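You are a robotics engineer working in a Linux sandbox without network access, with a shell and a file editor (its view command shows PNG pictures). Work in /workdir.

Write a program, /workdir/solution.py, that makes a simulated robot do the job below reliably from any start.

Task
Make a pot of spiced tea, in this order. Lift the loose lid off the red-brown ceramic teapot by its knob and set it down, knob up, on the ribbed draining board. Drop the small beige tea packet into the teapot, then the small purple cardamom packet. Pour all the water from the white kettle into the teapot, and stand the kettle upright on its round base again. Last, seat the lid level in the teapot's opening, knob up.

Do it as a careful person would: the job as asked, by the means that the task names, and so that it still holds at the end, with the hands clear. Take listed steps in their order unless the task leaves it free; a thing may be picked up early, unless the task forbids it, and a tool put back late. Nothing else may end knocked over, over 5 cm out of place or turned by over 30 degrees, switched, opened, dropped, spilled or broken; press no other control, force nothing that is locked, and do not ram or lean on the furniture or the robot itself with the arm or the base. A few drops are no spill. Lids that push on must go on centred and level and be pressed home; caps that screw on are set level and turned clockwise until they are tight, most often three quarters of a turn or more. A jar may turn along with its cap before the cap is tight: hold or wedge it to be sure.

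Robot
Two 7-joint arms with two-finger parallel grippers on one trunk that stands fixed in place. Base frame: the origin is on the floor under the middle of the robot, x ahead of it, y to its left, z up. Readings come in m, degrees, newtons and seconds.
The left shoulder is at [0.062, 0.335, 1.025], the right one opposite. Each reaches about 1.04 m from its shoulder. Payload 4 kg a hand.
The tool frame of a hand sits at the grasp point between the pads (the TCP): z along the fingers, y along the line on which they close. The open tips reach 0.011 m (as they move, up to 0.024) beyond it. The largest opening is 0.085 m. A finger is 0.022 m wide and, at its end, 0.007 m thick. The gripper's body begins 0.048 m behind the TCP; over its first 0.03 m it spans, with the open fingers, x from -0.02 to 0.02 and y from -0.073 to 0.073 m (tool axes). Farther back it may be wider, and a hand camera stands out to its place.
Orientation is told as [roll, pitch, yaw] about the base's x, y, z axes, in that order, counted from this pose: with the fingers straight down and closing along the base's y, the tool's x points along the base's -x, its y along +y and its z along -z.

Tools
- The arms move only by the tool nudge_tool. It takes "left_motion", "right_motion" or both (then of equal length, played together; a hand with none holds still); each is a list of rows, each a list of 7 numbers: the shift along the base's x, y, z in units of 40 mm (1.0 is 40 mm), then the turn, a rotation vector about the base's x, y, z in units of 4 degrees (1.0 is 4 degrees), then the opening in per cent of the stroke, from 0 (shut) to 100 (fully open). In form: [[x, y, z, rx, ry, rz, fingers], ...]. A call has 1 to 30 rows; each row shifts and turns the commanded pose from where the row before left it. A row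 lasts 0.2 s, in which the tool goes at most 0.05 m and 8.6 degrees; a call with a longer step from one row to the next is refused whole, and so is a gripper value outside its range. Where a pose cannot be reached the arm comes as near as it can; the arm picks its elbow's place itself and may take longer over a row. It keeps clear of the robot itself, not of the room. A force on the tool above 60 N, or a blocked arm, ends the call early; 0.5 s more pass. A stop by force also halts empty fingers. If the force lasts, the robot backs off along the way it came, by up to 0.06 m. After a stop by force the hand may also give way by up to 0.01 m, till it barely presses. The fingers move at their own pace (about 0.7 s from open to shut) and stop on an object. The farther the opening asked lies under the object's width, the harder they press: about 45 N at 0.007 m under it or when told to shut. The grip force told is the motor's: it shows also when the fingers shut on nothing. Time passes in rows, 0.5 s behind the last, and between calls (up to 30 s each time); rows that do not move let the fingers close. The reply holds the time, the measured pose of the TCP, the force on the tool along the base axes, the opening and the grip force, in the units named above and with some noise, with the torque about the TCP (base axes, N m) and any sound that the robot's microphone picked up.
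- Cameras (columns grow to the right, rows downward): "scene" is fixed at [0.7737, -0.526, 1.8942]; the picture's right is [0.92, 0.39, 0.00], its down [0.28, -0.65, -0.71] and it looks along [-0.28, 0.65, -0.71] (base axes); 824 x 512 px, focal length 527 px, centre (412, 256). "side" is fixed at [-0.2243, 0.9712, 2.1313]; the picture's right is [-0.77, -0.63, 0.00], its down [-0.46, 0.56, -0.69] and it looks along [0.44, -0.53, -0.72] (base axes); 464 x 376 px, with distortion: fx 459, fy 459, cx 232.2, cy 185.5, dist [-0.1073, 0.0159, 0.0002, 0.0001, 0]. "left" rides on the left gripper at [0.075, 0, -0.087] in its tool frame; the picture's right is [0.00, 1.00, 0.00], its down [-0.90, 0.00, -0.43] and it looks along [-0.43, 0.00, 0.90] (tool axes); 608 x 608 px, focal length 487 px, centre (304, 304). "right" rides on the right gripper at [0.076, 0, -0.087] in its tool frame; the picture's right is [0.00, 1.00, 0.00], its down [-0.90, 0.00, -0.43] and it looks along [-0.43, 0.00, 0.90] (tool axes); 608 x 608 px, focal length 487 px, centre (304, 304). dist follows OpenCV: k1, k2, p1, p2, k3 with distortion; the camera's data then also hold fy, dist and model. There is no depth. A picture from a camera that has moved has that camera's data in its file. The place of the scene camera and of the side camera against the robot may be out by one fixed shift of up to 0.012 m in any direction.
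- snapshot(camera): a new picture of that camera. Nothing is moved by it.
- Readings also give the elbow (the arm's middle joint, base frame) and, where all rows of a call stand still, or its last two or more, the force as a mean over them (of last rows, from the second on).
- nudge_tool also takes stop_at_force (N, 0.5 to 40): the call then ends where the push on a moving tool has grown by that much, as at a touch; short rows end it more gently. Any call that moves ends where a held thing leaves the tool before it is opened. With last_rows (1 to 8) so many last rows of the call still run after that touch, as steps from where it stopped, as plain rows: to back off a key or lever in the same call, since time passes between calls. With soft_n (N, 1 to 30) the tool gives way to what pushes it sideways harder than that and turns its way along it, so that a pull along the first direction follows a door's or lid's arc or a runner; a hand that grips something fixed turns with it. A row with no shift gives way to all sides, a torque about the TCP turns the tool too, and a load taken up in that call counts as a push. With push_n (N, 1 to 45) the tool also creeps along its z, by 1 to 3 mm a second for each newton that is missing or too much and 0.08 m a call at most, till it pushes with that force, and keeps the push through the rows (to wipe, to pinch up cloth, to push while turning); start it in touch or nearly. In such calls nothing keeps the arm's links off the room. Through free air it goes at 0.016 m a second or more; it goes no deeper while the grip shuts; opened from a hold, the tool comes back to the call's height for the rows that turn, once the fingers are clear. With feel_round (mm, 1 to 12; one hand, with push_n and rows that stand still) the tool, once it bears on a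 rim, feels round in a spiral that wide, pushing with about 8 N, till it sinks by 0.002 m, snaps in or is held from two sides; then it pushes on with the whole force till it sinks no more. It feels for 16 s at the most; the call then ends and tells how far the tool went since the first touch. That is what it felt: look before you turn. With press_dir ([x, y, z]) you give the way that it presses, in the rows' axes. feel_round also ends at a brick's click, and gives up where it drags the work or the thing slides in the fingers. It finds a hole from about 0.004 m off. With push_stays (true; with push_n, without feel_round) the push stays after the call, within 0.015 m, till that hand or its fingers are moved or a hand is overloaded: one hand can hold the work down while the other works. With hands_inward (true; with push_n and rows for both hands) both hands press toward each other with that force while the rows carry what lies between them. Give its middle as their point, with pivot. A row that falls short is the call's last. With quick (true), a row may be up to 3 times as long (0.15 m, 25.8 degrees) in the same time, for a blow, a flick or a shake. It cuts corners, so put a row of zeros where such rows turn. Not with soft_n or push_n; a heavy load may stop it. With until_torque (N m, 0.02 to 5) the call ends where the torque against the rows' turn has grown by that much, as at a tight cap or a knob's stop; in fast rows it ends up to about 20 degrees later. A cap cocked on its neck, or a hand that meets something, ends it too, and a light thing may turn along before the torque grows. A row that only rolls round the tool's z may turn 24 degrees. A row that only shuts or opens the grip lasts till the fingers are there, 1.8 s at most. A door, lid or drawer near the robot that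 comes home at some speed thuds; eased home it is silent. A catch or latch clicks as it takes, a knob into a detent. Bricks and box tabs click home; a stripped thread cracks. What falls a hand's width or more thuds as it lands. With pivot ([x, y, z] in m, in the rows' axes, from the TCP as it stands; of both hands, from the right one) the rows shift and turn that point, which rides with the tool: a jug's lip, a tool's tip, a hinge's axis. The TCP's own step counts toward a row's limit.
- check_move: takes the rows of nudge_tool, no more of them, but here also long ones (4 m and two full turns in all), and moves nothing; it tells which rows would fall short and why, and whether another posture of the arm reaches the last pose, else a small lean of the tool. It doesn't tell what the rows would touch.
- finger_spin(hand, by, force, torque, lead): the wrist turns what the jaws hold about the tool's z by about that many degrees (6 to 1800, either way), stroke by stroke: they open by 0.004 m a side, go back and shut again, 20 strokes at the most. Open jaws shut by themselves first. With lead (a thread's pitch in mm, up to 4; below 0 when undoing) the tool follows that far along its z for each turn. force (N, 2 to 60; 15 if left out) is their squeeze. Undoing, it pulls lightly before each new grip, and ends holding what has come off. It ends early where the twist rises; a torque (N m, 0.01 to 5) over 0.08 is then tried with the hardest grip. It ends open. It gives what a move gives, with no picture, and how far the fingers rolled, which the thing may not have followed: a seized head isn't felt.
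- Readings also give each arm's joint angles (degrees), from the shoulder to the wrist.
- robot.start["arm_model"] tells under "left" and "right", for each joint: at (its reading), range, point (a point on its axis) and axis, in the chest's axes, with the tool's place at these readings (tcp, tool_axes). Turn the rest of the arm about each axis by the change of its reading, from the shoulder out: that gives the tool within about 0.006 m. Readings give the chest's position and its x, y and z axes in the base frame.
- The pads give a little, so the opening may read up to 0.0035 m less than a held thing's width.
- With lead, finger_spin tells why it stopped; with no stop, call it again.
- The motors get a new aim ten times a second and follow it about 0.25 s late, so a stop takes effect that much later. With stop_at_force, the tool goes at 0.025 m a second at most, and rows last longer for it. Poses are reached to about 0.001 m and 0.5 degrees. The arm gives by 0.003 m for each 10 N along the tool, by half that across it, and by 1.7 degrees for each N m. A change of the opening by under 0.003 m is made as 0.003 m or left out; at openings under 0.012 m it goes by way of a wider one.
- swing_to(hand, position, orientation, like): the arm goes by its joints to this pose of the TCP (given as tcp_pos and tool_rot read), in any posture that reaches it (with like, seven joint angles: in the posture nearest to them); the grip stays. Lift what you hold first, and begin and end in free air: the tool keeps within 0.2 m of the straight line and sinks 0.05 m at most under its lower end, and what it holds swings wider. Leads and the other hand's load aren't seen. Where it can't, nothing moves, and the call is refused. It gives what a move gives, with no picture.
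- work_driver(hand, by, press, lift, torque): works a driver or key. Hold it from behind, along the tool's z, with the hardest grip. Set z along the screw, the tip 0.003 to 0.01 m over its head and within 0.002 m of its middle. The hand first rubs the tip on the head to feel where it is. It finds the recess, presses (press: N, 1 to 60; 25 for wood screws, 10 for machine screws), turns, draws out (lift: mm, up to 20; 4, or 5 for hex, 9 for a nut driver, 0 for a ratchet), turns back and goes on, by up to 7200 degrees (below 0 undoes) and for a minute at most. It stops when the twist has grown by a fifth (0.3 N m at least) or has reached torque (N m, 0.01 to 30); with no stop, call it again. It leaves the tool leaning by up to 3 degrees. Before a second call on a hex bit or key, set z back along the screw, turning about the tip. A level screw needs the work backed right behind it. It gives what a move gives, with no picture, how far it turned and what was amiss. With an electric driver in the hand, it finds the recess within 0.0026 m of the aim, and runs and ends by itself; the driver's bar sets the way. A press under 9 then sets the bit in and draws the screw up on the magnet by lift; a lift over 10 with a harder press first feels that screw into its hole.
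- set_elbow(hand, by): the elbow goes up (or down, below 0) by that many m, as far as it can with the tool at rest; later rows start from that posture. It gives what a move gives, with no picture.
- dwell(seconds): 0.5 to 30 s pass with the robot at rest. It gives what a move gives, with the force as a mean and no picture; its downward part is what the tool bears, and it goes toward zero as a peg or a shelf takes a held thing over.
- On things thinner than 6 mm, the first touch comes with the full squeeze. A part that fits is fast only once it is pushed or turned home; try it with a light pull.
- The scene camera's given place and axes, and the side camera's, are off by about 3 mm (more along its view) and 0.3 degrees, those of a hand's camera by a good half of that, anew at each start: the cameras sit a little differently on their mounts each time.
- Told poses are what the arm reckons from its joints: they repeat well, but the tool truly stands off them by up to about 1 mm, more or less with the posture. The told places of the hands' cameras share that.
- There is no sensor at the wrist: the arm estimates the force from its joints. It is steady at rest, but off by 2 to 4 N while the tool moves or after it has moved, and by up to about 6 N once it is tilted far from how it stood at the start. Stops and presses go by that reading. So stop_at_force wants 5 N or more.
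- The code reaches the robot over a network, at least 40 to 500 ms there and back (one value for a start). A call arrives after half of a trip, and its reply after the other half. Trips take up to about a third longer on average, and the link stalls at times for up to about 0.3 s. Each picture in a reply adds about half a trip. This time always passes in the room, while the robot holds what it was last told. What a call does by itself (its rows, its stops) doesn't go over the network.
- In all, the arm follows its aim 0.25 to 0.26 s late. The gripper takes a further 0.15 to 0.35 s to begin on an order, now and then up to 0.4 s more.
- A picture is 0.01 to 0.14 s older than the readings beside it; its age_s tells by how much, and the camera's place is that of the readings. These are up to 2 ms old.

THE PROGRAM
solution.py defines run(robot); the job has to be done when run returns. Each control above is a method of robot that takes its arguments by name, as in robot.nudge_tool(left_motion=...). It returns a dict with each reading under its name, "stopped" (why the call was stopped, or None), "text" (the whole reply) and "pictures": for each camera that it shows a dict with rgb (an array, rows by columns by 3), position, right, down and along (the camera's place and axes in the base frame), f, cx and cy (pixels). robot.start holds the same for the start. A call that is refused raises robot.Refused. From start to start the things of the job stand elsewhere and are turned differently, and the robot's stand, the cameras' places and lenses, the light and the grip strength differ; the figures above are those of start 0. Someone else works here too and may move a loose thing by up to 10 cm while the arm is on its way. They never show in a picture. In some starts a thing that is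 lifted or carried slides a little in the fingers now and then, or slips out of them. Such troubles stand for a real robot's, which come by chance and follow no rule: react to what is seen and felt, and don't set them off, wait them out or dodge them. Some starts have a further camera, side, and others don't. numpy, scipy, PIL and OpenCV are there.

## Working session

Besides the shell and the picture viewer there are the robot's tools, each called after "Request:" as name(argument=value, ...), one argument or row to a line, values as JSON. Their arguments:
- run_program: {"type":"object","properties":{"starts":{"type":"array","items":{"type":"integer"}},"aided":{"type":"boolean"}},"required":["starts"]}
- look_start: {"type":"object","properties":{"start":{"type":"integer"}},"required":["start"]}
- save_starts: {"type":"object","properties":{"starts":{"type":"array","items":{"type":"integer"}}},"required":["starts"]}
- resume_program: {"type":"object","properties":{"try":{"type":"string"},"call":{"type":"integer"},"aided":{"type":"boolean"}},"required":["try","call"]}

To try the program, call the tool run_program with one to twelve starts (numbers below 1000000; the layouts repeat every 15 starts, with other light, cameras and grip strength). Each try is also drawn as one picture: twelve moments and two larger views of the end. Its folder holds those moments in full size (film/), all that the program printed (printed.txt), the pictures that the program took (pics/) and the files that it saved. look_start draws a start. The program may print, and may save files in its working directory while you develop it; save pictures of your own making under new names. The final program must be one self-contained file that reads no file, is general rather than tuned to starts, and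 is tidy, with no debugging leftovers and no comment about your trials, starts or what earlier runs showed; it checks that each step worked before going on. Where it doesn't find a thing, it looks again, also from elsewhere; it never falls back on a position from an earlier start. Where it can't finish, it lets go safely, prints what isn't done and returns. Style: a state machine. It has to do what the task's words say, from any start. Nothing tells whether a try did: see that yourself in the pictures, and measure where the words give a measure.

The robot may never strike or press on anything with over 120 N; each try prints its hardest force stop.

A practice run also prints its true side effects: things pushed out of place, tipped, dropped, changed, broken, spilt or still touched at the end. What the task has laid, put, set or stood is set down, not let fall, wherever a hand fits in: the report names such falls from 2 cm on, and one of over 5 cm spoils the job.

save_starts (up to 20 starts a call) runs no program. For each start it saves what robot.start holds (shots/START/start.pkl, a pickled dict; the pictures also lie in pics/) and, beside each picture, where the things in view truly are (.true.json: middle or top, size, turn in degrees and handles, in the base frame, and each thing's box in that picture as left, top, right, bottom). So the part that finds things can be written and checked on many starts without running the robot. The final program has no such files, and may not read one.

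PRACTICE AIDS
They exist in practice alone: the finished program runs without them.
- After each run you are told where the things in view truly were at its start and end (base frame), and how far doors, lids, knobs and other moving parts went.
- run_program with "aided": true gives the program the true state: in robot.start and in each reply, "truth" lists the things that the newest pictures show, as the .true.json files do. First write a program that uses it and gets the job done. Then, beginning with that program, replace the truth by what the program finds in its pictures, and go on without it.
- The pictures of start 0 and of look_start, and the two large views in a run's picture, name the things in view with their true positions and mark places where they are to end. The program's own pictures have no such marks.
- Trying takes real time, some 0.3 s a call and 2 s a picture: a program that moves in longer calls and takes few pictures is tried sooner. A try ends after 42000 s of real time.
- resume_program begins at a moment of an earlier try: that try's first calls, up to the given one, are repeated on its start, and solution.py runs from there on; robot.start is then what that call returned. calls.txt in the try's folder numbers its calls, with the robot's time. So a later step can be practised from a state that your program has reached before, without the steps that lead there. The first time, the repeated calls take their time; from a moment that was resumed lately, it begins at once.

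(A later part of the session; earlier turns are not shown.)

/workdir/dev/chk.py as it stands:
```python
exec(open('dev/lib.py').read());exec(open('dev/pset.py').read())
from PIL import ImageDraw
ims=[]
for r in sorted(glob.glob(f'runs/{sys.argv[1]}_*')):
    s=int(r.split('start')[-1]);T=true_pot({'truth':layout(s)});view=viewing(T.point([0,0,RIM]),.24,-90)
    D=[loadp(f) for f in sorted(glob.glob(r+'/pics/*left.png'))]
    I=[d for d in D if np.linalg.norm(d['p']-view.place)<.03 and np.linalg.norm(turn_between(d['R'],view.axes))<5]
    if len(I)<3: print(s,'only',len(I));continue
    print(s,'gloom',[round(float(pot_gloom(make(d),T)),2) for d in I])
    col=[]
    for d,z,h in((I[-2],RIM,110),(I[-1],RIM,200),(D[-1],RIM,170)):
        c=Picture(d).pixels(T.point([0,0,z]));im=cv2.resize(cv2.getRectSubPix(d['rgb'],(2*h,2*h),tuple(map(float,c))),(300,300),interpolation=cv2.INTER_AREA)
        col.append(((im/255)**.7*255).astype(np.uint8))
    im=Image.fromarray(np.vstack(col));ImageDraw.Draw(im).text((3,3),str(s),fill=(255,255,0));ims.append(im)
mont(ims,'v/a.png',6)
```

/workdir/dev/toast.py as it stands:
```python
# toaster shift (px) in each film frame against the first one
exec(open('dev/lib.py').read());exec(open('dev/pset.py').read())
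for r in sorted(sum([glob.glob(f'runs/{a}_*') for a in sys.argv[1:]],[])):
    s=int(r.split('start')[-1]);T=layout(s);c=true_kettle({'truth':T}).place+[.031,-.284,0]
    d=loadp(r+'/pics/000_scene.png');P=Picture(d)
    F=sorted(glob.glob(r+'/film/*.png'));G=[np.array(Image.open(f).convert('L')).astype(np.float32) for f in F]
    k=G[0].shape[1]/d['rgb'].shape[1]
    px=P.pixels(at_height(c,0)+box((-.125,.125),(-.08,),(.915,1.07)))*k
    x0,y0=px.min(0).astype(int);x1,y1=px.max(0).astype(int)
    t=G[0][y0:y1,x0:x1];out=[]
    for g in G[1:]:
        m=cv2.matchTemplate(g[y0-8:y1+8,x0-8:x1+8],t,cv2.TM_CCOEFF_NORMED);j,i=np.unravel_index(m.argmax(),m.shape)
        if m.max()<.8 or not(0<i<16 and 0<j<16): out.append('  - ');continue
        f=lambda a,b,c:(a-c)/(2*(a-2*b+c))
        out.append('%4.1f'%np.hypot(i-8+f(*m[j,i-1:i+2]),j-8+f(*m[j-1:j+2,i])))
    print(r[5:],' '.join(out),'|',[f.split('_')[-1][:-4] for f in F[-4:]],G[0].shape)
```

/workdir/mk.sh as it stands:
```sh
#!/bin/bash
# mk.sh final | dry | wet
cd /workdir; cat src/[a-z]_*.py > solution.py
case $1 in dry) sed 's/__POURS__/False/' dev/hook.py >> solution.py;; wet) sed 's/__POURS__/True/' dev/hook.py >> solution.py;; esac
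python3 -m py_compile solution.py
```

```bash
cd /workdir && ./mk.sh final && awk 'length>120{print FILENAME": "FNR": "length}' solution.py; grep -c "^def run" solution.py; sed -n 820,840p solution.py; cp solution.py dev/final_031.py; md5sum solution.py
```

```text
1

def way_out(seat):
    """Poses that take the kettle from its base toward the robot, under the cupboard and past the toaster."""
    homeward = unit(at_height(-seat.place, 0.0))
    return [seat.shifted(out * homeward + up * UP) for out, up in ((0.0, 0.055), (0.13, 0.13), (0.24, 0.175))]


def resting(seat, hold):
    """The kettle's pose on its base, turned so that the hand misses the toaster even if the hold has twisted."""
    first, now = (seat.then(grip).axes[:, 2] for grip in (HANDLE_GRIP, hold.inverse()))
    flatter = np.degrees(np.arcsin(now[2]) - np.arcsin(first[2]))
    nearer = wrapped(azimuth_of(now) - azimuth_of(first))
    return seat.then(upright(np.zeros(3), -np.clip(flatter + nearer, 0.0, 18.0)))


# ---------------------------------------------------------------------------- the job


class State(Enum):
    SURVEY = "look round"
    GRASP_LID = "take the lid by its knob"
a8858e9137957f94077f086d0c19c8bb  solution.py
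```

Request:
run_program(
  starts=[71,72,73,74,75,76,77,78,79,80,81,82],
)

```text
start 71: the program ran to its end; ended at 298 s after 163 calls; force stops 0; side effects: none; picture: runs/031_start71/film.png
truly, at the start (base frame, m): teapot lid middle [0.489, 0.495, 1.039], turned 107.0 degrees; draining board top [0.6, 0.085, 0.918], turned 0.0 degrees; assam packet middle [0.712, 0.229, 0.925], turned 179.0 degrees; teapot middle [0.49, 0.492, 0.969], turned 107.0 degrees; cardamom packet middle [0.571, 0.223, 0.925], turned -14.0 degrees; kettle middle [0.79, 0.623, 1.024], turned -60.0 degrees; tap spout middle [0.736, -0.211, 1.179], turned to 0.0 degrees (shut 0.0, open 72.0); gas hob front left knob middle [0.334, 0.665, 0.93], turned to 0.0 degrees (shut 0.0, open 160.0)
truly, at the end (base frame, m): teapot lid middle [0.49, 0.496, 1.039], turned 107.0 degrees; draining board top [0.6, 0.085, 0.918], turned 0.0 degrees; teapot middle [0.49, 0.492, 0.969], turned 107.0 degrees; cardamom packet middle [0.468, 0.509, 0.956], turned -126.0 degrees; kettle middle [0.794, 0.622, 1.024], turned -61.0 degrees; kettle base top [0.774, 0.651, 0.927], turned 0.0 degrees; gas hob front left knob middle [0.334, 0.665, 0.93], turned to 0.0 degrees (shut 0.0, open 160.0); tap spout middle [0.736, -0.211, 1.179], turned to 0.0 degrees (shut 0.0, open 72.0); oven temperature dial middle [0.191, 0.576, 0.812], turned to 0.0 degrees (shut 0.0, open 260.0)
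truly, parts that move: tap spout turns from 0 (shut) to 72 (open) degrees: 0 at the start, 0 to 0 on the way, 0 at the end; gas hob front left knob turns from 0 (shut) to 160 (open) degrees: 0 at the start, 0 to 0 on the way, 0 at the end; kettle switch turns from 0 (shut) to 14 (open) degrees: 0 at the start, 0 to 0 on the way, 0 at the end; kettle lid turns from 0 (shut) to 82 (open) degrees: -0 at the start, -0 to -0 on the way, -0 at the end; gas hob back left knob turns from 0 (shut) to 160 (open) degrees: 0 at the start, 0 to 0 on the way, 0 at the end; toaster lever slides from 0 (shut) to 68 (open) mm: -0 at the start, -0 to -0 on the way, -0 at the end; gas hob back right knob turns from 0 (shut) to 160 (open) degrees: 0 at the start, 0 to 0 on the way, 0 at the end; corner cupboard drawer slides from 0 (shut) to 390 (open) mm: 0 at the start, 0 to 0 on the way, 0 at the end
Setback while trying to take a packet: purple: turned
The tea is made.

start 72: the program ran to its end; ended at 301 s after 153 calls; force stops 0; side effects: none; picture: runs/031_start72/film.png
truly, at the start (base frame, m): teapot lid middle [0.463, 0.433, 1.039], turned -109.0 degrees; draining board top [0.6, 0.085, 0.918], turned 0.0 degrees; assam packet middle [0.788, 0.081, 0.925], turned 56.0 degrees; teapot middle [0.464, 0.436, 0.969], turned -109.0 degrees; cardamom packet middle [0.488, 0.134, 0.925], turned 82.0 degrees; kettle middle [0.79, 0.623, 1.024], turned -60.0 degrees; tap spout middle [0.736, -0.211, 1.179], turned to 0.0 degrees (shut 0.0, open 72.0); gas hob front left knob middle [0.334, 0.665, 0.93], turned to 0.0 degrees (shut 0.0, open 160.0)
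truly, at the end (base frame, m): teapot lid middle [0.464, 0.433, 1.039], turned -108.0 degrees; draining board top [0.6, 0.085, 0.918], turned 0.0 degrees; teapot middle [0.464, 0.436, 0.969], turned -109.0 degrees; kettle middle [0.79, 0.623, 1.024], turned -61.0 degrees; gas hob front left knob middle [0.334, 0.665, 0.93], turned to 0.0 degrees (shut 0.0, open 160.0); tap spout middle [0.736, -0.211, 1.179], turned to 0.0 degrees (shut 0.0, open 72.0); oven temperature dial middle [0.191, 0.576, 0.812], turned to 0.0 degrees (shut 0.0, open 260.0)
truly, parts that move: tap spout turns from 0 (shut) to 72 (open) degrees: 0 at the start, 0 to 0 on the way, 0 at the end; gas hob front left knob turns from 0 (shut) to 160 (open) degrees: 0 at the start, 0 to 0 on the way, 0 at the end; kettle switch turns from 0 (shut) to 14 (open) degrees: 0 at the start, 0 to 0 on the way, 0 at the end; toaster lever slides from 0 (shut) to 68 (open) mm: -0 at the start, -0 to -0 on the way, -0 at the end; kettle lid turns from 0 (shut) to 82 (open) degrees: -0 at the start, -0 to -0 on the way, -0 at the end; gas hob back left knob turns from 0 (shut) to 160 (open) degrees: 0 at the start, 0 to 0 on the way, 0 at the end; corner cupboard drawer slides from 0 (shut) to 390 (open) mm: 0 at the start, 0 to 0 on the way, 0 at the end; oven temperature dial turns from 0 (shut) to 260 (open) degrees: 0 at the start, 0 to 0 on the way, 0 at the end
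The tea is made.

start 73: the program ran to its end; ended at 289 s after 153 calls; force stops 0; side effects: none; picture: runs/031_start73/film.png
truly, at the start (base frame, m): teapot lid middle [0.35, 0.426, 1.039], turned -96.0 degrees; draining board top [0.5, 0.085, 0.918], turned 0.0 degrees; assam packet middle [0.41, 0.086, 0.925], turned 25.0 degrees; teapot middle [0.35, 0.43, 0.969], turned -96.0 degrees; cardamom packet middle [0.484, 0.202, 0.925], turned 171.0 degrees; kettle middle [0.69, 0.623, 1.024], turned -60.0 degrees; tap spout middle [0.636, -0.211, 1.179], turned to 0.0 degrees (shut 0.0, open 72.0); cold tap middle [0.713, -0.285, 0.966], turned to 0.0 degrees (shut 0.0, open 80.0); gas hob front left knob middle [0.234, 0.665, 0.93], turned to 0.0 degrees (shut 0.0, open 160.0); hot tap middle [0.713, -0.155, 0.966], turned to 0.0 degrees (shut 0.0, open 80.0); sink plug middle [0.68, -0.11, 0.933], turned 0.0 degrees
truly, at the end (base frame, m): teapot lid middle [0.347, 0.426, 1.039], turned -99.0 degrees; draining board top [0.5, 0.085, 0.918], turned 0.0 degrees; teapot middle [0.35, 0.429, 0.969], turned -96.0 degrees; cardamom packet middle [0.343, 0.439, 0.956], turned 63.0 degrees; kettle middle [0.69, 0.624, 1.024], turned -62.0 degrees; kettle base top [0.674, 0.651, 0.927], turned 0.0 degrees; tap spout middle [0.636, -0.211, 1.179], turned to 0.0 degrees (shut 0.0, open 72.0); gas hob front left knob middle [0.234, 0.665, 0.93], turned to 0.0 degrees (shut 0.0, open 160.0); cold tap middle [0.713, -0.285, 0.966], turned to 0.0 degrees (shut 0.0, open 80.0); hot tap middle [0.713, -0.155, 0.966], turned to 0.0 degrees (shut 0.0, open 80.0); sink plug middle [0.68, -0.11, 0.933], turned 0.0 degrees; gas hob back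 left knob middle [0.297, 0.764, 0.93], turned to 0.0 degrees (shut 0.0, open 160.0)
truly, parts that move: tap spout turns from 0 (shut) to 72 (open) degrees: 0 at the start, 0 to 0 on the way, 0 at the end; cold tap turns from 0 (shut) to 80 (open) degrees: 0 at the start, 0 to 0 on the way, 0 at the end; gas hob front left knob turns from 0 (shut) to 160 (open) degrees: 0 at the start, 0 to 0 on the way, 0 at the end; hot tap turns from 0 (shut) to 80 (open) degrees: 0 at the start, 0 to 0 on the way, 0 at the end; kettle switch turns from 0 (shut) to 14 (open) degrees: 0 at the start, 0 to 0 on the way, 0 at the end; toaster lever slides from 0 (shut) to 68 (open) mm: -0 at the start, -0 to -0 on the way, -0 at the end; kettle lid turns from 0 (shut) to 82 (open) degrees: -0 at the start, -0 to -0 on the way, -0 at the end; gas hob back left knob turns from 0 (shut) to 160 (open) degrees: 0 at the start, 0 to 0 on the way, 0 at the end
The tea is made.

start 74: the program ran to its end; ended at 263 s after 153 calls; force stops 0; side effects: none; picture: runs/031_start74/film.png
truly, at the start (base frame, m): teapot lid middle [0.388, 0.471, 1.039], turned -111.0 degrees; draining board top [0.55, 0.085, 0.918], turned 0.0 degrees; assam packet middle [0.653, 0.169, 0.925], turned 74.0 degrees; teapot middle [0.389, 0.474, 0.969], turned -111.0 degrees; cardamom packet middle [0.423, 0.042, 0.925], turned 121.0 degrees; kettle middle [0.74, 0.623, 1.024], turned -60.0 degrees; tap spout middle [0.686, -0.211, 1.179], turned to 0.0 degrees (shut 0.0, open 72.0); cold tap middle [0.763, -0.285, 0.966], turned to 0.0 degrees (shut 0.0, open 80.0)
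truly, at the end (base frame, m): teapot lid middle [0.387, 0.471, 1.039], turned -105.0 degrees; teapot middle [0.389, 0.474, 0.969], turned -111.0 degrees; kettle middle [0.735, 0.622, 1.024], turned -73.0 degrees; kettle base top [0.724, 0.651, 0.927], turned 0.0 degrees; tap spout middle [0.686, -0.211, 1.179], turned to 0.0 degrees (shut 0.0, open 72.0); gas hob front left knob middle [0.284, 0.665, 0.93], turned to 0.0 degrees (shut 0.0, open 160.0); cold tap middle [0.763, -0.285, 0.966], turned to 0.0 degrees (shut 0.0, open 80.0); gas hob back left knob middle [0.347, 0.764, 0.93], turned to 0.0 degrees (shut 0.0, open 160.0)
truly, parts that move: tap spout turns from 0 (shut) to 72 (open) degrees: 0 at the start, 0 to 0 on the way, 0 at the end; cold tap turns from 0 (shut) to 80 (open) degrees: 0 at the start, 0 to 0 on the way, 0 at the end; gas hob front left knob turns from 0 (shut) to 160 (open) degrees: 0 at the start, 0 to 0 on the way, 0 at the end; kettle switch turns from 0 (shut) to 14 (open) degrees: 0 at the start, 0 to 0 on the way, 0 at the end; gas hob back left knob turns from 0 (shut) to 160 (open) degrees: 0 at the start, 0 to 0 on the way, 0 at the end; kettle lid turns from 0 (shut) to 82 (open) degrees: -0 at the start, -0 to -0 on the way, -0 at the end; toaster lever slides from 0 (shut) to 68 (open) mm: -0 at the start, -0 to -0 on the way, -0 at the end; oven temperature dial turns from 0 (shut) to 260 (open) degrees: 0 at the start, 0 to 0 on the way, 0 at the end
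The tea is made.

start 75: the program ran to its end; ended at 330 s after 175 calls; force stops 0; side effects: none; picture: runs/031_start75/film.png
truly, at the start (base frame, m): teapot lid middle [0.396, 0.494, 1.039], turned 90.0 degrees; draining board top [0.5, 0.085, 0.918], turned 0.0 degrees; assam packet middle [0.426, 0.003, 0.925], turned 58.0 degrees; teapot middle [0.396, 0.49, 0.969], turned 90.0 degrees; cardamom packet middle [0.372, 0.168, 0.925], turned -114.0 degrees; kettle middle [0.69, 0.623, 1.024], turned -60.0 degrees; tap spout middle [0.636, -0.211, 1.179], turned to 0.0 degrees (shut 0.0, open 72.0); cold tap middle [0.713, -0.285, 0.966], turned to 0.0 degrees (shut 0.0, open 80.0); gas hob front left knob middle [0.234, 0.665, 0.93], turned to 0.0 degrees (shut 0.0, open 160.0); hot tap middle [0.713, -0.155, 0.966], turned to 0.0 degrees (shut 0.0, open 80.0); sink plug middle [0.68, -0.11, 0.933], turned 0.0 degrees; kettle lid middle [0.677, 0.648, 1.125], turned to -0.0 degrees (shut 0.0, open 82.0)
truly, at the end (base frame, m): teapot lid middle [0.397, 0.495, 1.039], turned 91.0 degrees; draining board top [0.5, 0.085, 0.918], turned 0.0 degrees; teapot middle [0.396, 0.49, 0.969], turned 90.0 degrees; kettle middle [0.691, 0.624, 1.024], turned -60.0 degrees; kettle base top [0.674, 0.651, 0.927], turned 0.0 degrees; tap spout middle [0.636, -0.211, 1.179], turned to 0.0 degrees (shut 0.0, open 72.0); gas hob front left knob middle [0.234, 0.665, 0.93], turned to 0.0 degrees (shut 0.0, open 160.0); cold tap middle [0.713, -0.285, 0.966], turned to 0.0 degrees (shut 0.0, open 80.0); hot tap middle [0.713, -0.155, 0.966], turned to 0.0 degrees (shut 0.0, open 80.0); sink plug middle [0.68, -0.11, 0.933], turned 0.0 degrees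; gas hob back left knob middle [0.297, 0.764, 0.93], turned to 0.0 degrees (shut 0.0, open 160.0)
truly, parts that move: tap spout turns from 0 (shut) to 72 (open) degrees: 0 at the start, 0 to 0 on the way, 0 at the end; cold tap turns from 0 (shut) to 80 (open) degrees: 0 at the start, 0 to 0 on the way, 0 at the end; gas hob front left knob turns from 0 (shut) to 160 (open) degrees: 0 at the start, 0 to 0 on the way, 0 at the end; hot tap turns from 0 (shut) to 80 (open) degrees: 0 at the start, 0 to 0 on the way, 0 at the end; kettle lid turns from 0 (shut) to 82 (open) degrees: -0 at the start, -0 to -0 on the way, -0 at the end; kettle switch turns from 0 (shut) to 14 (open) degrees: 0 at the start, 0 to 0 on the way, 0 at the end; toaster lever slides from 0 (shut) to 68 (open) mm: -0 at the start, -0 to -0 on the way, -0 at the end; gas hob back left knob turns from 0 (shut) to 160 (open) degrees: 0 at the start, 0 to 0 on the way, 0 at the end
Setback while trying to take a packet: beige: moved by 0.061 m
Setback while trying to take a packet: beige: moved by 0.034 m
Setback while trying to take the lid by its knob: stopped (left hand): the arm was blocked; the commanded pose is now the measured one
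The tea is made.

start 76: the program ran to its end; ended at 287 s after 161 calls; force stops 0; side effects: none; picture: runs/031_start76/film.png
truly, at the start (base frame, m): teapot lid middle [0.463, 0.46, 1.039], turned -37.0 degrees; draining board top [0.6, 0.135, 0.918], turned 0.0 degrees; assam packet middle [0.711, 0.218, 0.925], turned 161.0 degrees; teapot middle [0.46, 0.462, 0.969], turned -37.0 degrees; cardamom packet middle [0.612, 0.12, 0.925], turned -77.0 degrees; kettle middle [0.79, 0.673, 1.024], turned -60.0 degrees; tap spout middle [0.736, -0.161, 1.179], turned to 0.0 degrees (shut 0.0, open 72.0); gas hob front left knob middle [0.334, 0.715, 0.93], turned to 0.0 degrees (shut 0.0, open 160.0)
truly, at the end (base frame, m): teapot lid middle [0.461, 0.459, 1.039], turned -40.0 degrees; teapot middle [0.46, 0.462, 0.969], turned -37.0 degrees; kettle middle [0.786, 0.672, 1.024], turned -67.0 degrees; kettle base top [0.774, 0.701, 0.927], turned 0.0 degrees; tap spout middle [0.736, -0.161, 1.179], turned to 0.0 degrees (shut 0.0, open 72.0); gas hob front left knob middle [0.334, 0.715, 0.93], turned to 0.0 degrees (shut 0.0, open 160.0)
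truly, parts that move: tap spout turns from 0 (shut) to 72 (open) degrees: 0 at the start, 0 to 0 on the way, 0 at the end; gas hob front left knob turns from 0 (shut) to 160 (open) degrees: 0 at the start, 0 to 0 on the way, 0 at the end; kettle switch turns from 0 (shut) to 14 (open) degrees: 0 at the start, 0 to 0 on the way, 0 at the end; toaster lever slides from 0 (shut) to 68 (open) mm: -0 at the start, -0 to -0 on the way, -0 at the end; kettle lid turns from 0 (shut) to 82 (open) degrees: -0 at the start, -0 to -0 on the way, -0 at the end; toaster cancel button slides from 0 (shut) to 2 (open) mm: -0 at the start, -0 to -0 on the way, -0 at the end; corner cupboard drawer slides from 0 (shut) to 390 (open) mm: 0 at the start, 0 to 0 on the way, 0 at the end; gas hob back left knob turns from 0 (shut) to 160 (open) degrees: 0 at the start, 0 to 0 on the way, 0 at the end
Setback while trying to seat the lid in the teapot: teapot: not under the hand
The tea is made.

start 77: the program ran to its end; ended at 321 s after 159 calls; force stops 0; side effects: none; picture: runs/031_start77/film.png
truly, at the start (base frame, m): teapot lid middle [0.464, 0.401, 1.039], turned -3.0 degrees; draining board top [0.6, 0.035, 0.918], turned 0.0 degrees; assam packet middle [0.729, -0.063, 0.925], turned -123.0 degrees; teapot middle [0.46, 0.401, 0.969], turned -3.0 degrees; cardamom packet middle [0.439, -0.074, 0.925], turned 157.0 degrees; kettle middle [0.79, 0.573, 1.024], turned -60.0 degrees; tap spout middle [0.736, -0.261, 1.179], turned to 0.0 degrees (shut 0.0, open 72.0)
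truly, at the end (base frame, m): teapot lid middle [0.463, 0.404, 1.039], turned -3.0 degrees; draining board top [0.6, 0.035, 0.918], turned 0.0 degrees; teapot middle [0.46, 0.401, 0.969], turned -3.0 degrees; kettle middle [0.785, 0.571, 1.024], turned -71.0 degrees; kettle base top [0.774, 0.601, 0.927], turned 0.0 degrees; gas hob front left knob middle [0.334, 0.615, 0.93], turned to 0.0 degrees (shut 0.0, open 160.0); tap spout middle [0.736, -0.261, 1.179], turned to 0.0 degrees (shut 0.0, open 72.0); gas hob back left knob middle [0.397, 0.714, 0.93], turned to 0.0 degrees (shut 0.0, open 160.0); oven temperature dial middle [0.191, 0.526, 0.812], turned to 0.0 degrees (shut 0.0, open 260.0)
truly, parts that move: tap spout turns from 0 (shut) to 72 (open) degrees: 0 at the start, 0 to 0 on the way, 0 at the end; gas hob front left knob turns from 0 (shut) to 160 (open) degrees: 0 at the start, 0 to 0 on the way, 0 at the end; gas hob back left knob turns from 0 (shut) to 160 (open) degrees: 0 at the start, 0 to 0 on the way, 0 at the end; kettle switch turns from 0 (shut) to 14 (open) degrees: 0 at the start, 0 to 0 on the way, 0 at the end; kettle lid turns from 0 (shut) to 82 (open) degrees: -0 at the start, -0 to -0 on the way, -0 at the end; toaster lever slides from 0 (shut) to 68 (open) mm: -0 at the start, -0 to -0 on the way, -0 at the end; toaster cancel button slides from 0 (shut) to 2 (open) mm: -0 at the start, -0 to -0 on the way, -0 at the end; corner cupboard drawer slides from 0 (shut) to 390 (open) mm: 0 at the start, 0 to 0 on the way, 0 at the end
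The tea is made.

start 78: the program ran to its end; ended at 337 s after 153 calls; force stops 0; side effects: none; picture: runs/031_start78/film.png
truly, at the start (base frame, m): teapot lid middle [0.362, 0.419, 1.039], turned -39.0 degrees; draining board top [0.5, 0.085, 0.918], turned 0.0 degrees; assam packet middle [0.614, 0.0, 0.925], turned -42.0 degrees; teapot middle [0.359, 0.421, 0.969], turned -39.0 degrees; cardamom packet middle [0.331, 0.166, 0.925], turned -10.0 degrees; kettle middle [0.69, 0.623, 1.024], turned -60.0 degrees; tap spout middle [0.636, -0.211, 1.179], turned to 0.0 degrees (shut 0.0, open 72.0); cold tap middle [0.713, -0.285, 0.966], turned to 0.0 degrees (shut 0.0, open 80.0); hot tap middle [0.713, -0.155, 0.966], turned to 0.0 degrees (shut 0.0, open 80.0); sink plug middle [0.68, -0.11, 0.933], turned 0.0 degrees
truly, at the end (base frame, m): teapot lid middle [0.359, 0.419, 1.039], turned -43.0 degrees; draining board top [0.5, 0.085, 0.918], turned 0.0 degrees; teapot middle [0.359, 0.421, 0.969], turned -39.0 degrees; kettle middle [0.691, 0.624, 1.024], turned -60.0 degrees; kettle base top [0.674, 0.651, 0.927], turned 0.0 degrees; tap spout middle [0.636, -0.211, 1.179], turned to 0.0 degrees (shut 0.0, open 72.0); gas hob front left knob middle [0.234, 0.665, 0.93], turned to 0.0 degrees (shut 0.0, open 160.0); cold tap middle [0.713, -0.285, 0.966], turned to 0.0 degrees (shut 0.0, open 80.0); hot tap middle [0.713, -0.155, 0.966], turned to 0.0 degrees (shut 0.0, open 80.0); sink plug middle [0.68, -0.11, 0.933], turned 0.0 degrees; gas hob back left knob middle [0.297, 0.764, 0.93], turned to 0.0 degrees (shut 0.0, open 160.0)
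truly, parts that move: tap spout turns from 0 (shut) to 72 (open) degrees: 0 at the start, 0 to 0 on the way, 0 at the end; cold tap turns from 0 (shut) to 80 (open) degrees: 0 at the start, 0 to 0 on the way, 0 at the end; hot tap turns from 0 (shut) to 80 (open) degrees: 0 at the start, 0 to 0 on the way, 0 at the end; gas hob front left knob turns from 0 (shut) to 160 (open) degrees: 0 at the start, 0 to 0 on the way, 0 at the end; kettle switch turns from 0 (shut) to 14 (open) degrees: 0 at the start, 0 to 0 on the way, 0 at the end; toaster lever slides from 0 (shut) to 68 (open) mm: -0 at the start, -0 to -0 on the way, -0 at the end; kettle lid turns from 0 (shut) to 82 (open) degrees: -0 at the start, -0 to -0 on the way, -0 at the end; gas hob back left knob turns from 0 (shut) to 160 (open) degrees: 0 at the start, 0 to 0 on the way, 0 at the end
The tea is made.

start 79: the program ran to its end; ended at 265 s after 153 calls; force stops 0; side effects: none; picture: runs/031_start79/film.png
truly, at the start (base frame, m): teapot lid middle [0.408, 0.417, 1.039], turned -166.0 degrees; draining board top [0.55, 0.135, 0.918], turned 0.0 degrees; assam packet middle [0.697, 0.054, 0.925], turned -151.0 degrees; teapot middle [0.411, 0.418, 0.969], turned -166.0 degrees; cardamom packet middle [0.418, 0.13, 0.925], turned 58.0 degrees; kettle middle [0.74, 0.673, 1.024], turned -60.0 degrees; tap spout middle [0.686, -0.161, 1.179], turned to 0.0 degrees (shut 0.0, open 72.0); cold tap middle [0.763, -0.235, 0.966], turned to 0.0 degrees (shut 0.0, open 80.0); gas hob front left knob middle [0.284, 0.715, 0.93], turned to 0.0 degrees (shut 0.0, open 160.0)
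truly, at the end (base frame, m): teapot lid middle [0.409, 0.417, 1.039], turned -166.0 degrees; draining board top [0.55, 0.135, 0.918], turned 0.0 degrees; teapot middle [0.412, 0.418, 0.969], turned -166.0 degrees; kettle middle [0.737, 0.671, 1.024], turned -67.0 degrees; tap spout middle [0.686, -0.161, 1.179], turned to 0.0 degrees (shut 0.0, open 72.0); gas hob front left knob middle [0.284, 0.715, 0.93], turned to 0.0 degrees (shut 0.0, open 160.0); cold tap middle [0.763, -0.235, 0.966], turned to 0.0 degrees (shut 0.0, open 80.0)
truly, parts that move: tap spout turns from 0 (shut) to 72 (open) degrees: 0 at the start, 0 to 0 on the way, 0 at the end; cold tap turns from 0 (shut) to 80 (open) degrees: 0 at the start, 0 to 0 on the way, 0 at the end; gas hob front left knob turns from 0 (shut) to 160 (open) degrees: 0 at the start, 0 to 0 on the way, 0 at the end; toaster lever slides from 0 (shut) to 68 (open) mm: -0 at the start, -0 to -0 on the way, -0 at the end; kettle switch turns from 0 (shut) to 14 (open) degrees: 0 at the start, 0 to 0 on the way, 0 at the end; corner cupboard drawer slides from 0 (shut) to 390 (open) mm: 0 at the start, 0 to 0 on the way, 0 at the end; kettle lid turns from 0 (shut) to 82 (open) degrees: -0 at the start, -0 to -0 on the way, -0 at the end; toaster browning dial turns from 0 (shut) to 250 (open) degrees: 100 at the start, 100 to 100 on the way, 100 at the end
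The tea is made.

start 80: the program ran to its end; ended at 280 s after 153 calls; force stops 0; side effects: none; picture: runs/031_start80/film.png
truly, at the start (base frame, m): teapot lid middle [0.398, 0.443, 1.039], turned -19.0 degrees; draining board top [0.55, 0.085, 0.918], turned 0.0 degrees; assam packet middle [0.602, 0.028, 0.925], turned -67.0 degrees; teapot middle [0.395, 0.444, 0.969], turned -19.0 degrees; cardamom packet middle [0.494, 0.089, 0.925], turned -25.0 degrees; kettle middle [0.74, 0.623, 1.024], turned -60.0 degrees; tap spout middle [0.686, -0.211, 1.179], turned to 0.0 degrees (shut 0.0, open 72.0); gas hob front left knob middle [0.284, 0.665, 0.93], turned to 0.0 degrees (shut 0.0, open 160.0); cold tap middle [0.763, -0.285, 0.966], turned to 0.0 degrees (shut 0.0, open 80.0)
truly, at the end (base frame, m): teapot lid middle [0.398, 0.442, 1.039], turned -17.0 degrees; draining board top [0.55, 0.085, 0.918], turned 0.0 degrees; teapot middle [0.395, 0.445, 0.969], turned -19.0 degrees; kettle middle [0.737, 0.622, 1.024], turned -69.0 degrees; kettle base top [0.724, 0.651, 0.927], turned 0.0 degrees; tap spout middle [0.686, -0.211, 1.179], turned to 0.0 degrees (shut 0.0, open 72.0); gas hob front left knob middle [0.284, 0.665, 0.93], turned to 0.0 degrees (shut 0.0, open 160.0); cold tap middle [0.763, -0.285, 0.966], turned to 0.0 degrees (shut 0.0, open 80.0); gas hob back left knob middle [0.347, 0.764, 0.93], turned to 0.0 degrees (shut 0.0, open 160.0)
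truly, parts that move: tap spout turns from 0 (shut) to 72 (open) degrees: 0 at the start, 0 to 0 on the way, 0 at the end; gas hob front left knob turns from 0 (shut) to 160 (open) degrees: 0 at the start, 0 to 0 on the way, 0 at the end; cold tap turns from 0 (shut) to 80 (open) degrees: 0 at the start, 0 to 0 on the way, 0 at the end; kettle switch turns from 0 (shut) to 14 (open) degrees: 0 at the start, 0 to 0 on the way, 0 at the end; kettle lid turns from 0 (shut) to 82 (open) degrees: -0 at the start, -0 to -0 on the way, -0 at the end; toaster lever slides from 0 (shut) to 68 (open) mm: -0 at the start, -0 to -0 on the way, -0 at the end; gas hob back left knob turns from 0 (shut) to 160 (open) degrees: 0 at the start, 0 to 0 on the way, 0 at the end; corner cupboard drawer slides from 0 (shut) to 390 (open) mm: 0 at the start, 0 to 0 on the way, 0 at the end
The tea is made.

start 81: the program ran to its end; ended at 281 s after 153 calls; force stops 0; side effects: none; picture: runs/031_start81/film.png
truly, at the start (base frame, m): teapot lid middle [0.426, 0.463, 1.039], turned -97.0 degrees; draining board top [0.55, 0.085, 0.918], turned 0.0 degrees; assam packet middle [0.722, 0.219, 0.925], turned 71.0 degrees; teapot middle [0.426, 0.467, 0.969], turned -97.0 degrees; cardamom packet middle [0.497, 0.053, 0.925], turned 151.0 degrees; kettle middle [0.74, 0.623, 1.024], turned -60.0 degrees; tap spout middle [0.686, -0.211, 1.179], turned to 0.0 degrees (shut 0.0, open 72.0); gas hob front left knob middle [0.284, 0.665, 0.93], turned to 0.0 degrees (shut 0.0, open 160.0)
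truly, at the end (base frame, m): teapot lid middle [0.428, 0.461, 1.039], turned -99.0 degrees; draining board top [0.55, 0.085, 0.918], turned 0.0 degrees; teapot middle [0.426, 0.467, 0.969], turned -97.0 degrees; kettle middle [0.737, 0.622, 1.024], turned -62.0 degrees; kettle base top [0.724, 0.651, 0.927], turned 0.0 degrees; tap spout middle [0.686, -0.211, 1.179], turned to 0.0 degrees (shut 0.0, open 72.0); gas hob front left knob middle [0.284, 0.665, 0.93], turned to 0.0 degrees (shut 0.0, open 160.0); cold tap middle [0.763, -0.285, 0.966], turned to 0.0 degrees (shut 0.0, open 80.0); gas hob back left knob middle [0.347, 0.764, 0.93], turned to 0.0 degrees (shut 0.0, open 160.0)
truly, parts that move: tap spout turns from 0 (shut) to 72 (open) degrees: 0 at the start, 0 to 0 on the way, 0 at the end; gas hob front left knob turns from 0 (shut) to 160 (open) degrees: 0 at the start, 0 to 0 on the way, 0 at the end; kettle switch turns from 0 (shut) to 14 (open) degrees: 0 at the start, 0 to 0 on the way, 0 at the end; kettle lid turns from 0 (shut) to 82 (open) degrees: -0 at the start, -0 to -0 on the way, -0 at the end; toaster lever slides from 0 (shut) to 68 (open) mm: -0 at the start, -0 to -0 on the way, -0 at the end; gas hob back left knob turns from 0 (shut) to 160 (open) degrees: 0 at the start, 0 to 0 on the way, 0 at the end; corner cupboard drawer slides from 0 (shut) to 390 (open) mm: 0 at the start, 0 to 0 on the way, 0 at the end; toaster browning dial turns from 0 (shut) to 250 (open) degrees: 100 at the start, 100 to 100 on the way, 100 at the end
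The tea is made.

start 82: the program ran to its end; ended at 316 s after 170 calls; force stops 0; side effects: none; picture: runs/031_start82/film.png
truly, at the start (base frame, m): teapot lid middle [0.423, 0.358, 1.039], turned 86.0 degrees; draining board top [0.6, 0.035, 0.918], turned 0.0 degrees; assam packet middle [0.541, 0.11, 0.925], turned -43.0 degrees; teapot middle [0.423, 0.354, 0.969], turned 86.0 degrees; cardamom packet middle [0.418, 0.093, 0.925], turned -98.0 degrees; kettle middle [0.79, 0.573, 1.024], turned -60.0 degrees; tap spout middle [0.736, -0.261, 1.179], turned to 0.0 degrees (shut 0.0, open 72.0); gas hob front left knob middle [0.334, 0.615, 0.93], turned to 0.0 degrees (shut 0.0, open 160.0)
truly, at the end (base frame, m): teapot lid middle [0.422, 0.358, 1.039], turned 85.0 degrees; draining board top [0.6, 0.035, 0.918], turned 0.0 degrees; teapot middle [0.423, 0.354, 0.969], turned 86.0 degrees; kettle middle [0.787, 0.573, 1.024], turned -63.0 degrees; gas hob front left knob middle [0.334, 0.615, 0.93], turned to 0.0 degrees (shut 0.0, open 160.0); tap spout middle [0.736, -0.261, 1.179], turned to 0.0 degrees (shut 0.0, open 72.0); gas hob back left knob middle [0.397, 0.714, 0.93], turned to 0.0 degrees (shut 0.0, open 160.0); oven temperature dial middle [0.191, 0.526, 0.812], turned to 0.0 degrees (shut 0.0, open 260.0)
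truly, parts that move: tap spout turns from 0 (shut) to 72 (open) degrees: 0 at the start, 0 to 0 on the way, 0 at the end; gas hob front left knob turns from 0 (shut) to 160 (open) degrees: 0 at the start, 0 to 0 on the way, 0 at the end; gas hob back left knob turns from 0 (shut) to 160 (open) degrees: 0 at the start, 0 to 0 on the way, 0 at the end; kettle switch turns from 0 (shut) to 14 (open) degrees: 0 at the start, 0 to 0 on the way, 0 at the end; toaster lever slides from 0 (shut) to 68 (open) mm: -0 at the start, -0 to -0 on the way, -0 at the end; kettle lid turns from 0 (shut) to 82 (open) degrees: -0 at the start, -0 to -0 on the way, -0 at the end; toaster cancel button slides from 0 (shut) to 2 (open) mm: -0 at the start, -0 to -0 on the way, -0 at the end; corner cupboard drawer slides from 0 (shut) to 390 (open) mm: 0 at the start, 0 to 0 on the way, 0 at the end
Setback while trying to take a packet: purple: moved by 0.041 m
Setback while trying to take a packet: purple: moved by 0.030 m
The tea is made.
```

```bash
cd /workdir && md5sum solution.py dev/final_031.py && python3 dev/chk.py 031; python3 dev/toast.py 031; echo; awk '$1>=138' runs/031_start75/calls.txt | tr '\n' ';'; echo; echo; awk '$1>=135' runs/031_start76/calls.txt | tr '\n' ';'
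```

```text
a8858e9137957f94077f086d0c19c8bb  solution.py
a8858e9137957f94077f086d0c19c8bb  dev/final_031.py
71 gloom [1.5, 1.59, 0.7]
72 gloom [1.51, 1.48, 0.62]
73 gloom [1.34, 1.4, 0.6]
74 gloom [1.41, 1.42, 0.51]
75 gloom [1.44, 1.45, 0.6]
76 gloom [1.34, 1.38, 0.61]
77 gloom [1.39, 1.42, 0.67]
78 gloom [1.36, 1.41, 0.59]
79 gloom [1.44, 1.45, 0.64]
80 gloom [1.48, 1.54, 0.66]
81 gloom [1.39, 1.47, 0.67]
82 gloom [1.54, 1.54, 0.78]
031_start71  0.0  0.1  0.0  0.0  0.0  0.0  0.0  0.0  0.0  0.0  0.0 | ['181s', '205s', '261s', '298s'] (400, 640)
031_start72  0.1  0.1  0.2   -   0.1   -    -   0.0  0.1   -   0.0 | ['180s', '221s', '263s', '301s'] (400, 640)
031_start73  0.0   -   0.0  0.0  0.0  0.0  0.0  0.0  0.0  0.0  0.0 | ['174s', '211s', '250s', '289s'] (400, 640)
031_start74  0.0  0.0  0.0  0.0  0.0  0.0  0.0  0.0  0.0  0.0  0.0 | ['148s', '183s', '225s', '263s'] (400, 640)
031_start75  0.1  0.1  0.1  0.1  0.0  0.1  0.1  0.0  0.1  0.1  0.0 | ['197s', '235s', '283s', '330s'] (400, 640)
031_start76  0.0  0.0  0.0  0.0  0.0  0.1  0.0  0.0  0.0  0.0  0.0 | ['174s', '213s', '256s', '287s'] (400, 640)
031_start77  0.0  0.0  0.1  0.1  0.0  0.0  0.0  0.0  0.0  0.0  0.0 | ['187s', '211s', '269s', '321s'] (400, 640)
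031_start78  0.0  0.1  0.3  0.0  0.1  0.0  0.0  0.0  0.0  0.0  0.0 | ['200s', '230s', '291s', '337s'] (400, 640)
031_start79  0.1  0.1  0.1  0.0  0.1  0.1  0.1  0.0  0.1  0.1  0.0 | ['154s', '190s', '229s', '265s'] (400, 640)
031_start80  0.0   -   0.0  0.0  0.0  0.0  0.0  0.0  0.0  0.0  0.0 | ['165s', '201s', '243s', '280s'] (400, 640)
031_start81  0.0  0.1  0.0  0.0  0.0  0.0  0.0  0.0  0.0  0.0  0.0 | ['170s', '206s', '244s', '281s'] (400, 640)
031_start82  0.0  0.0  0.0  0.0  0.0  0.0  0.0  0.0  0.0  0.0  0.0 | ['192s', '215s', '277s', '316s'] (400, 640)

138 258.0 s snapshot;139 259.5 s nudge_tool;140 262.0 s nudge_tool;141 264.5 s nudge_tool;142 266.2 s nudge_tool;143 267.8 s nudge_tool;144 268.9 s nudge_tool;145 271.0 s swing_to;146 271.2 s snapshot;147 283.5 s swing_to;148 283.7 s snapshot;149 285.5 s nudge_tool;150 288.1 s swing_to;151 289.3 s dwell;152 290.2 s nudge_tool;153 291.6 s nudge_tool;154 292.5 s nudge_tool;155 299.8 s swing_to;156 301.4 s nudge_tool;157 301.6 s snapshot;158 303.1 s nudge_tool;159 303.4 s snapshot;160 305.9 s nudge_tool;161 307.9 s nudge_tool;162 309.4 s nudge_tool;163 309.6 s snapshot;164 314.5 s nudge_tool;165 314.8 s snapshot;166 316.5 s nudge_tool;167 317.6 s nudge_tool;168 320.4 s nudge_tool;169 320.6 s snapshot;170 322.8 s nudge_tool;171 324.3 s nudge_tool;172 326.1 s swing_to;173 326.3 s snapshot;174 328.1 s nudge_tool;175 330.3 s swing_to;

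135 252.2 s snapshot;136 253.7 s nudge_tool;137 253.8 s snapshot;138 256.2 s nudge_tool;139 258.1 s nudge_tool;140 259.5 s nudge_tool;141 259.6 s snapshot;142 263.5 s nudge_tool;143 263.6 s snapshot;144 265.3 s nudge_tool;145 266.3 s nudge_tool;146 269.0 s nudge_tool;147 269.1 s snapshot;148 270.3 s dwell;149 271.3 s nudge_tool;150 272.7 s nudge_tool;151 272.8 s snapshot;152 274.4 s nudge_tool;153 275.5 s nudge_tool;154 278.2 s nudge_tool;155 278.3 s snapshot;156 279.9 s nudge_tool;157 281.3 s nudge_tool;158 282.6 s swing_to;159 282.7 s snapshot;160 284.3 s nudge_tool;161 286.5 s swing_to;
```

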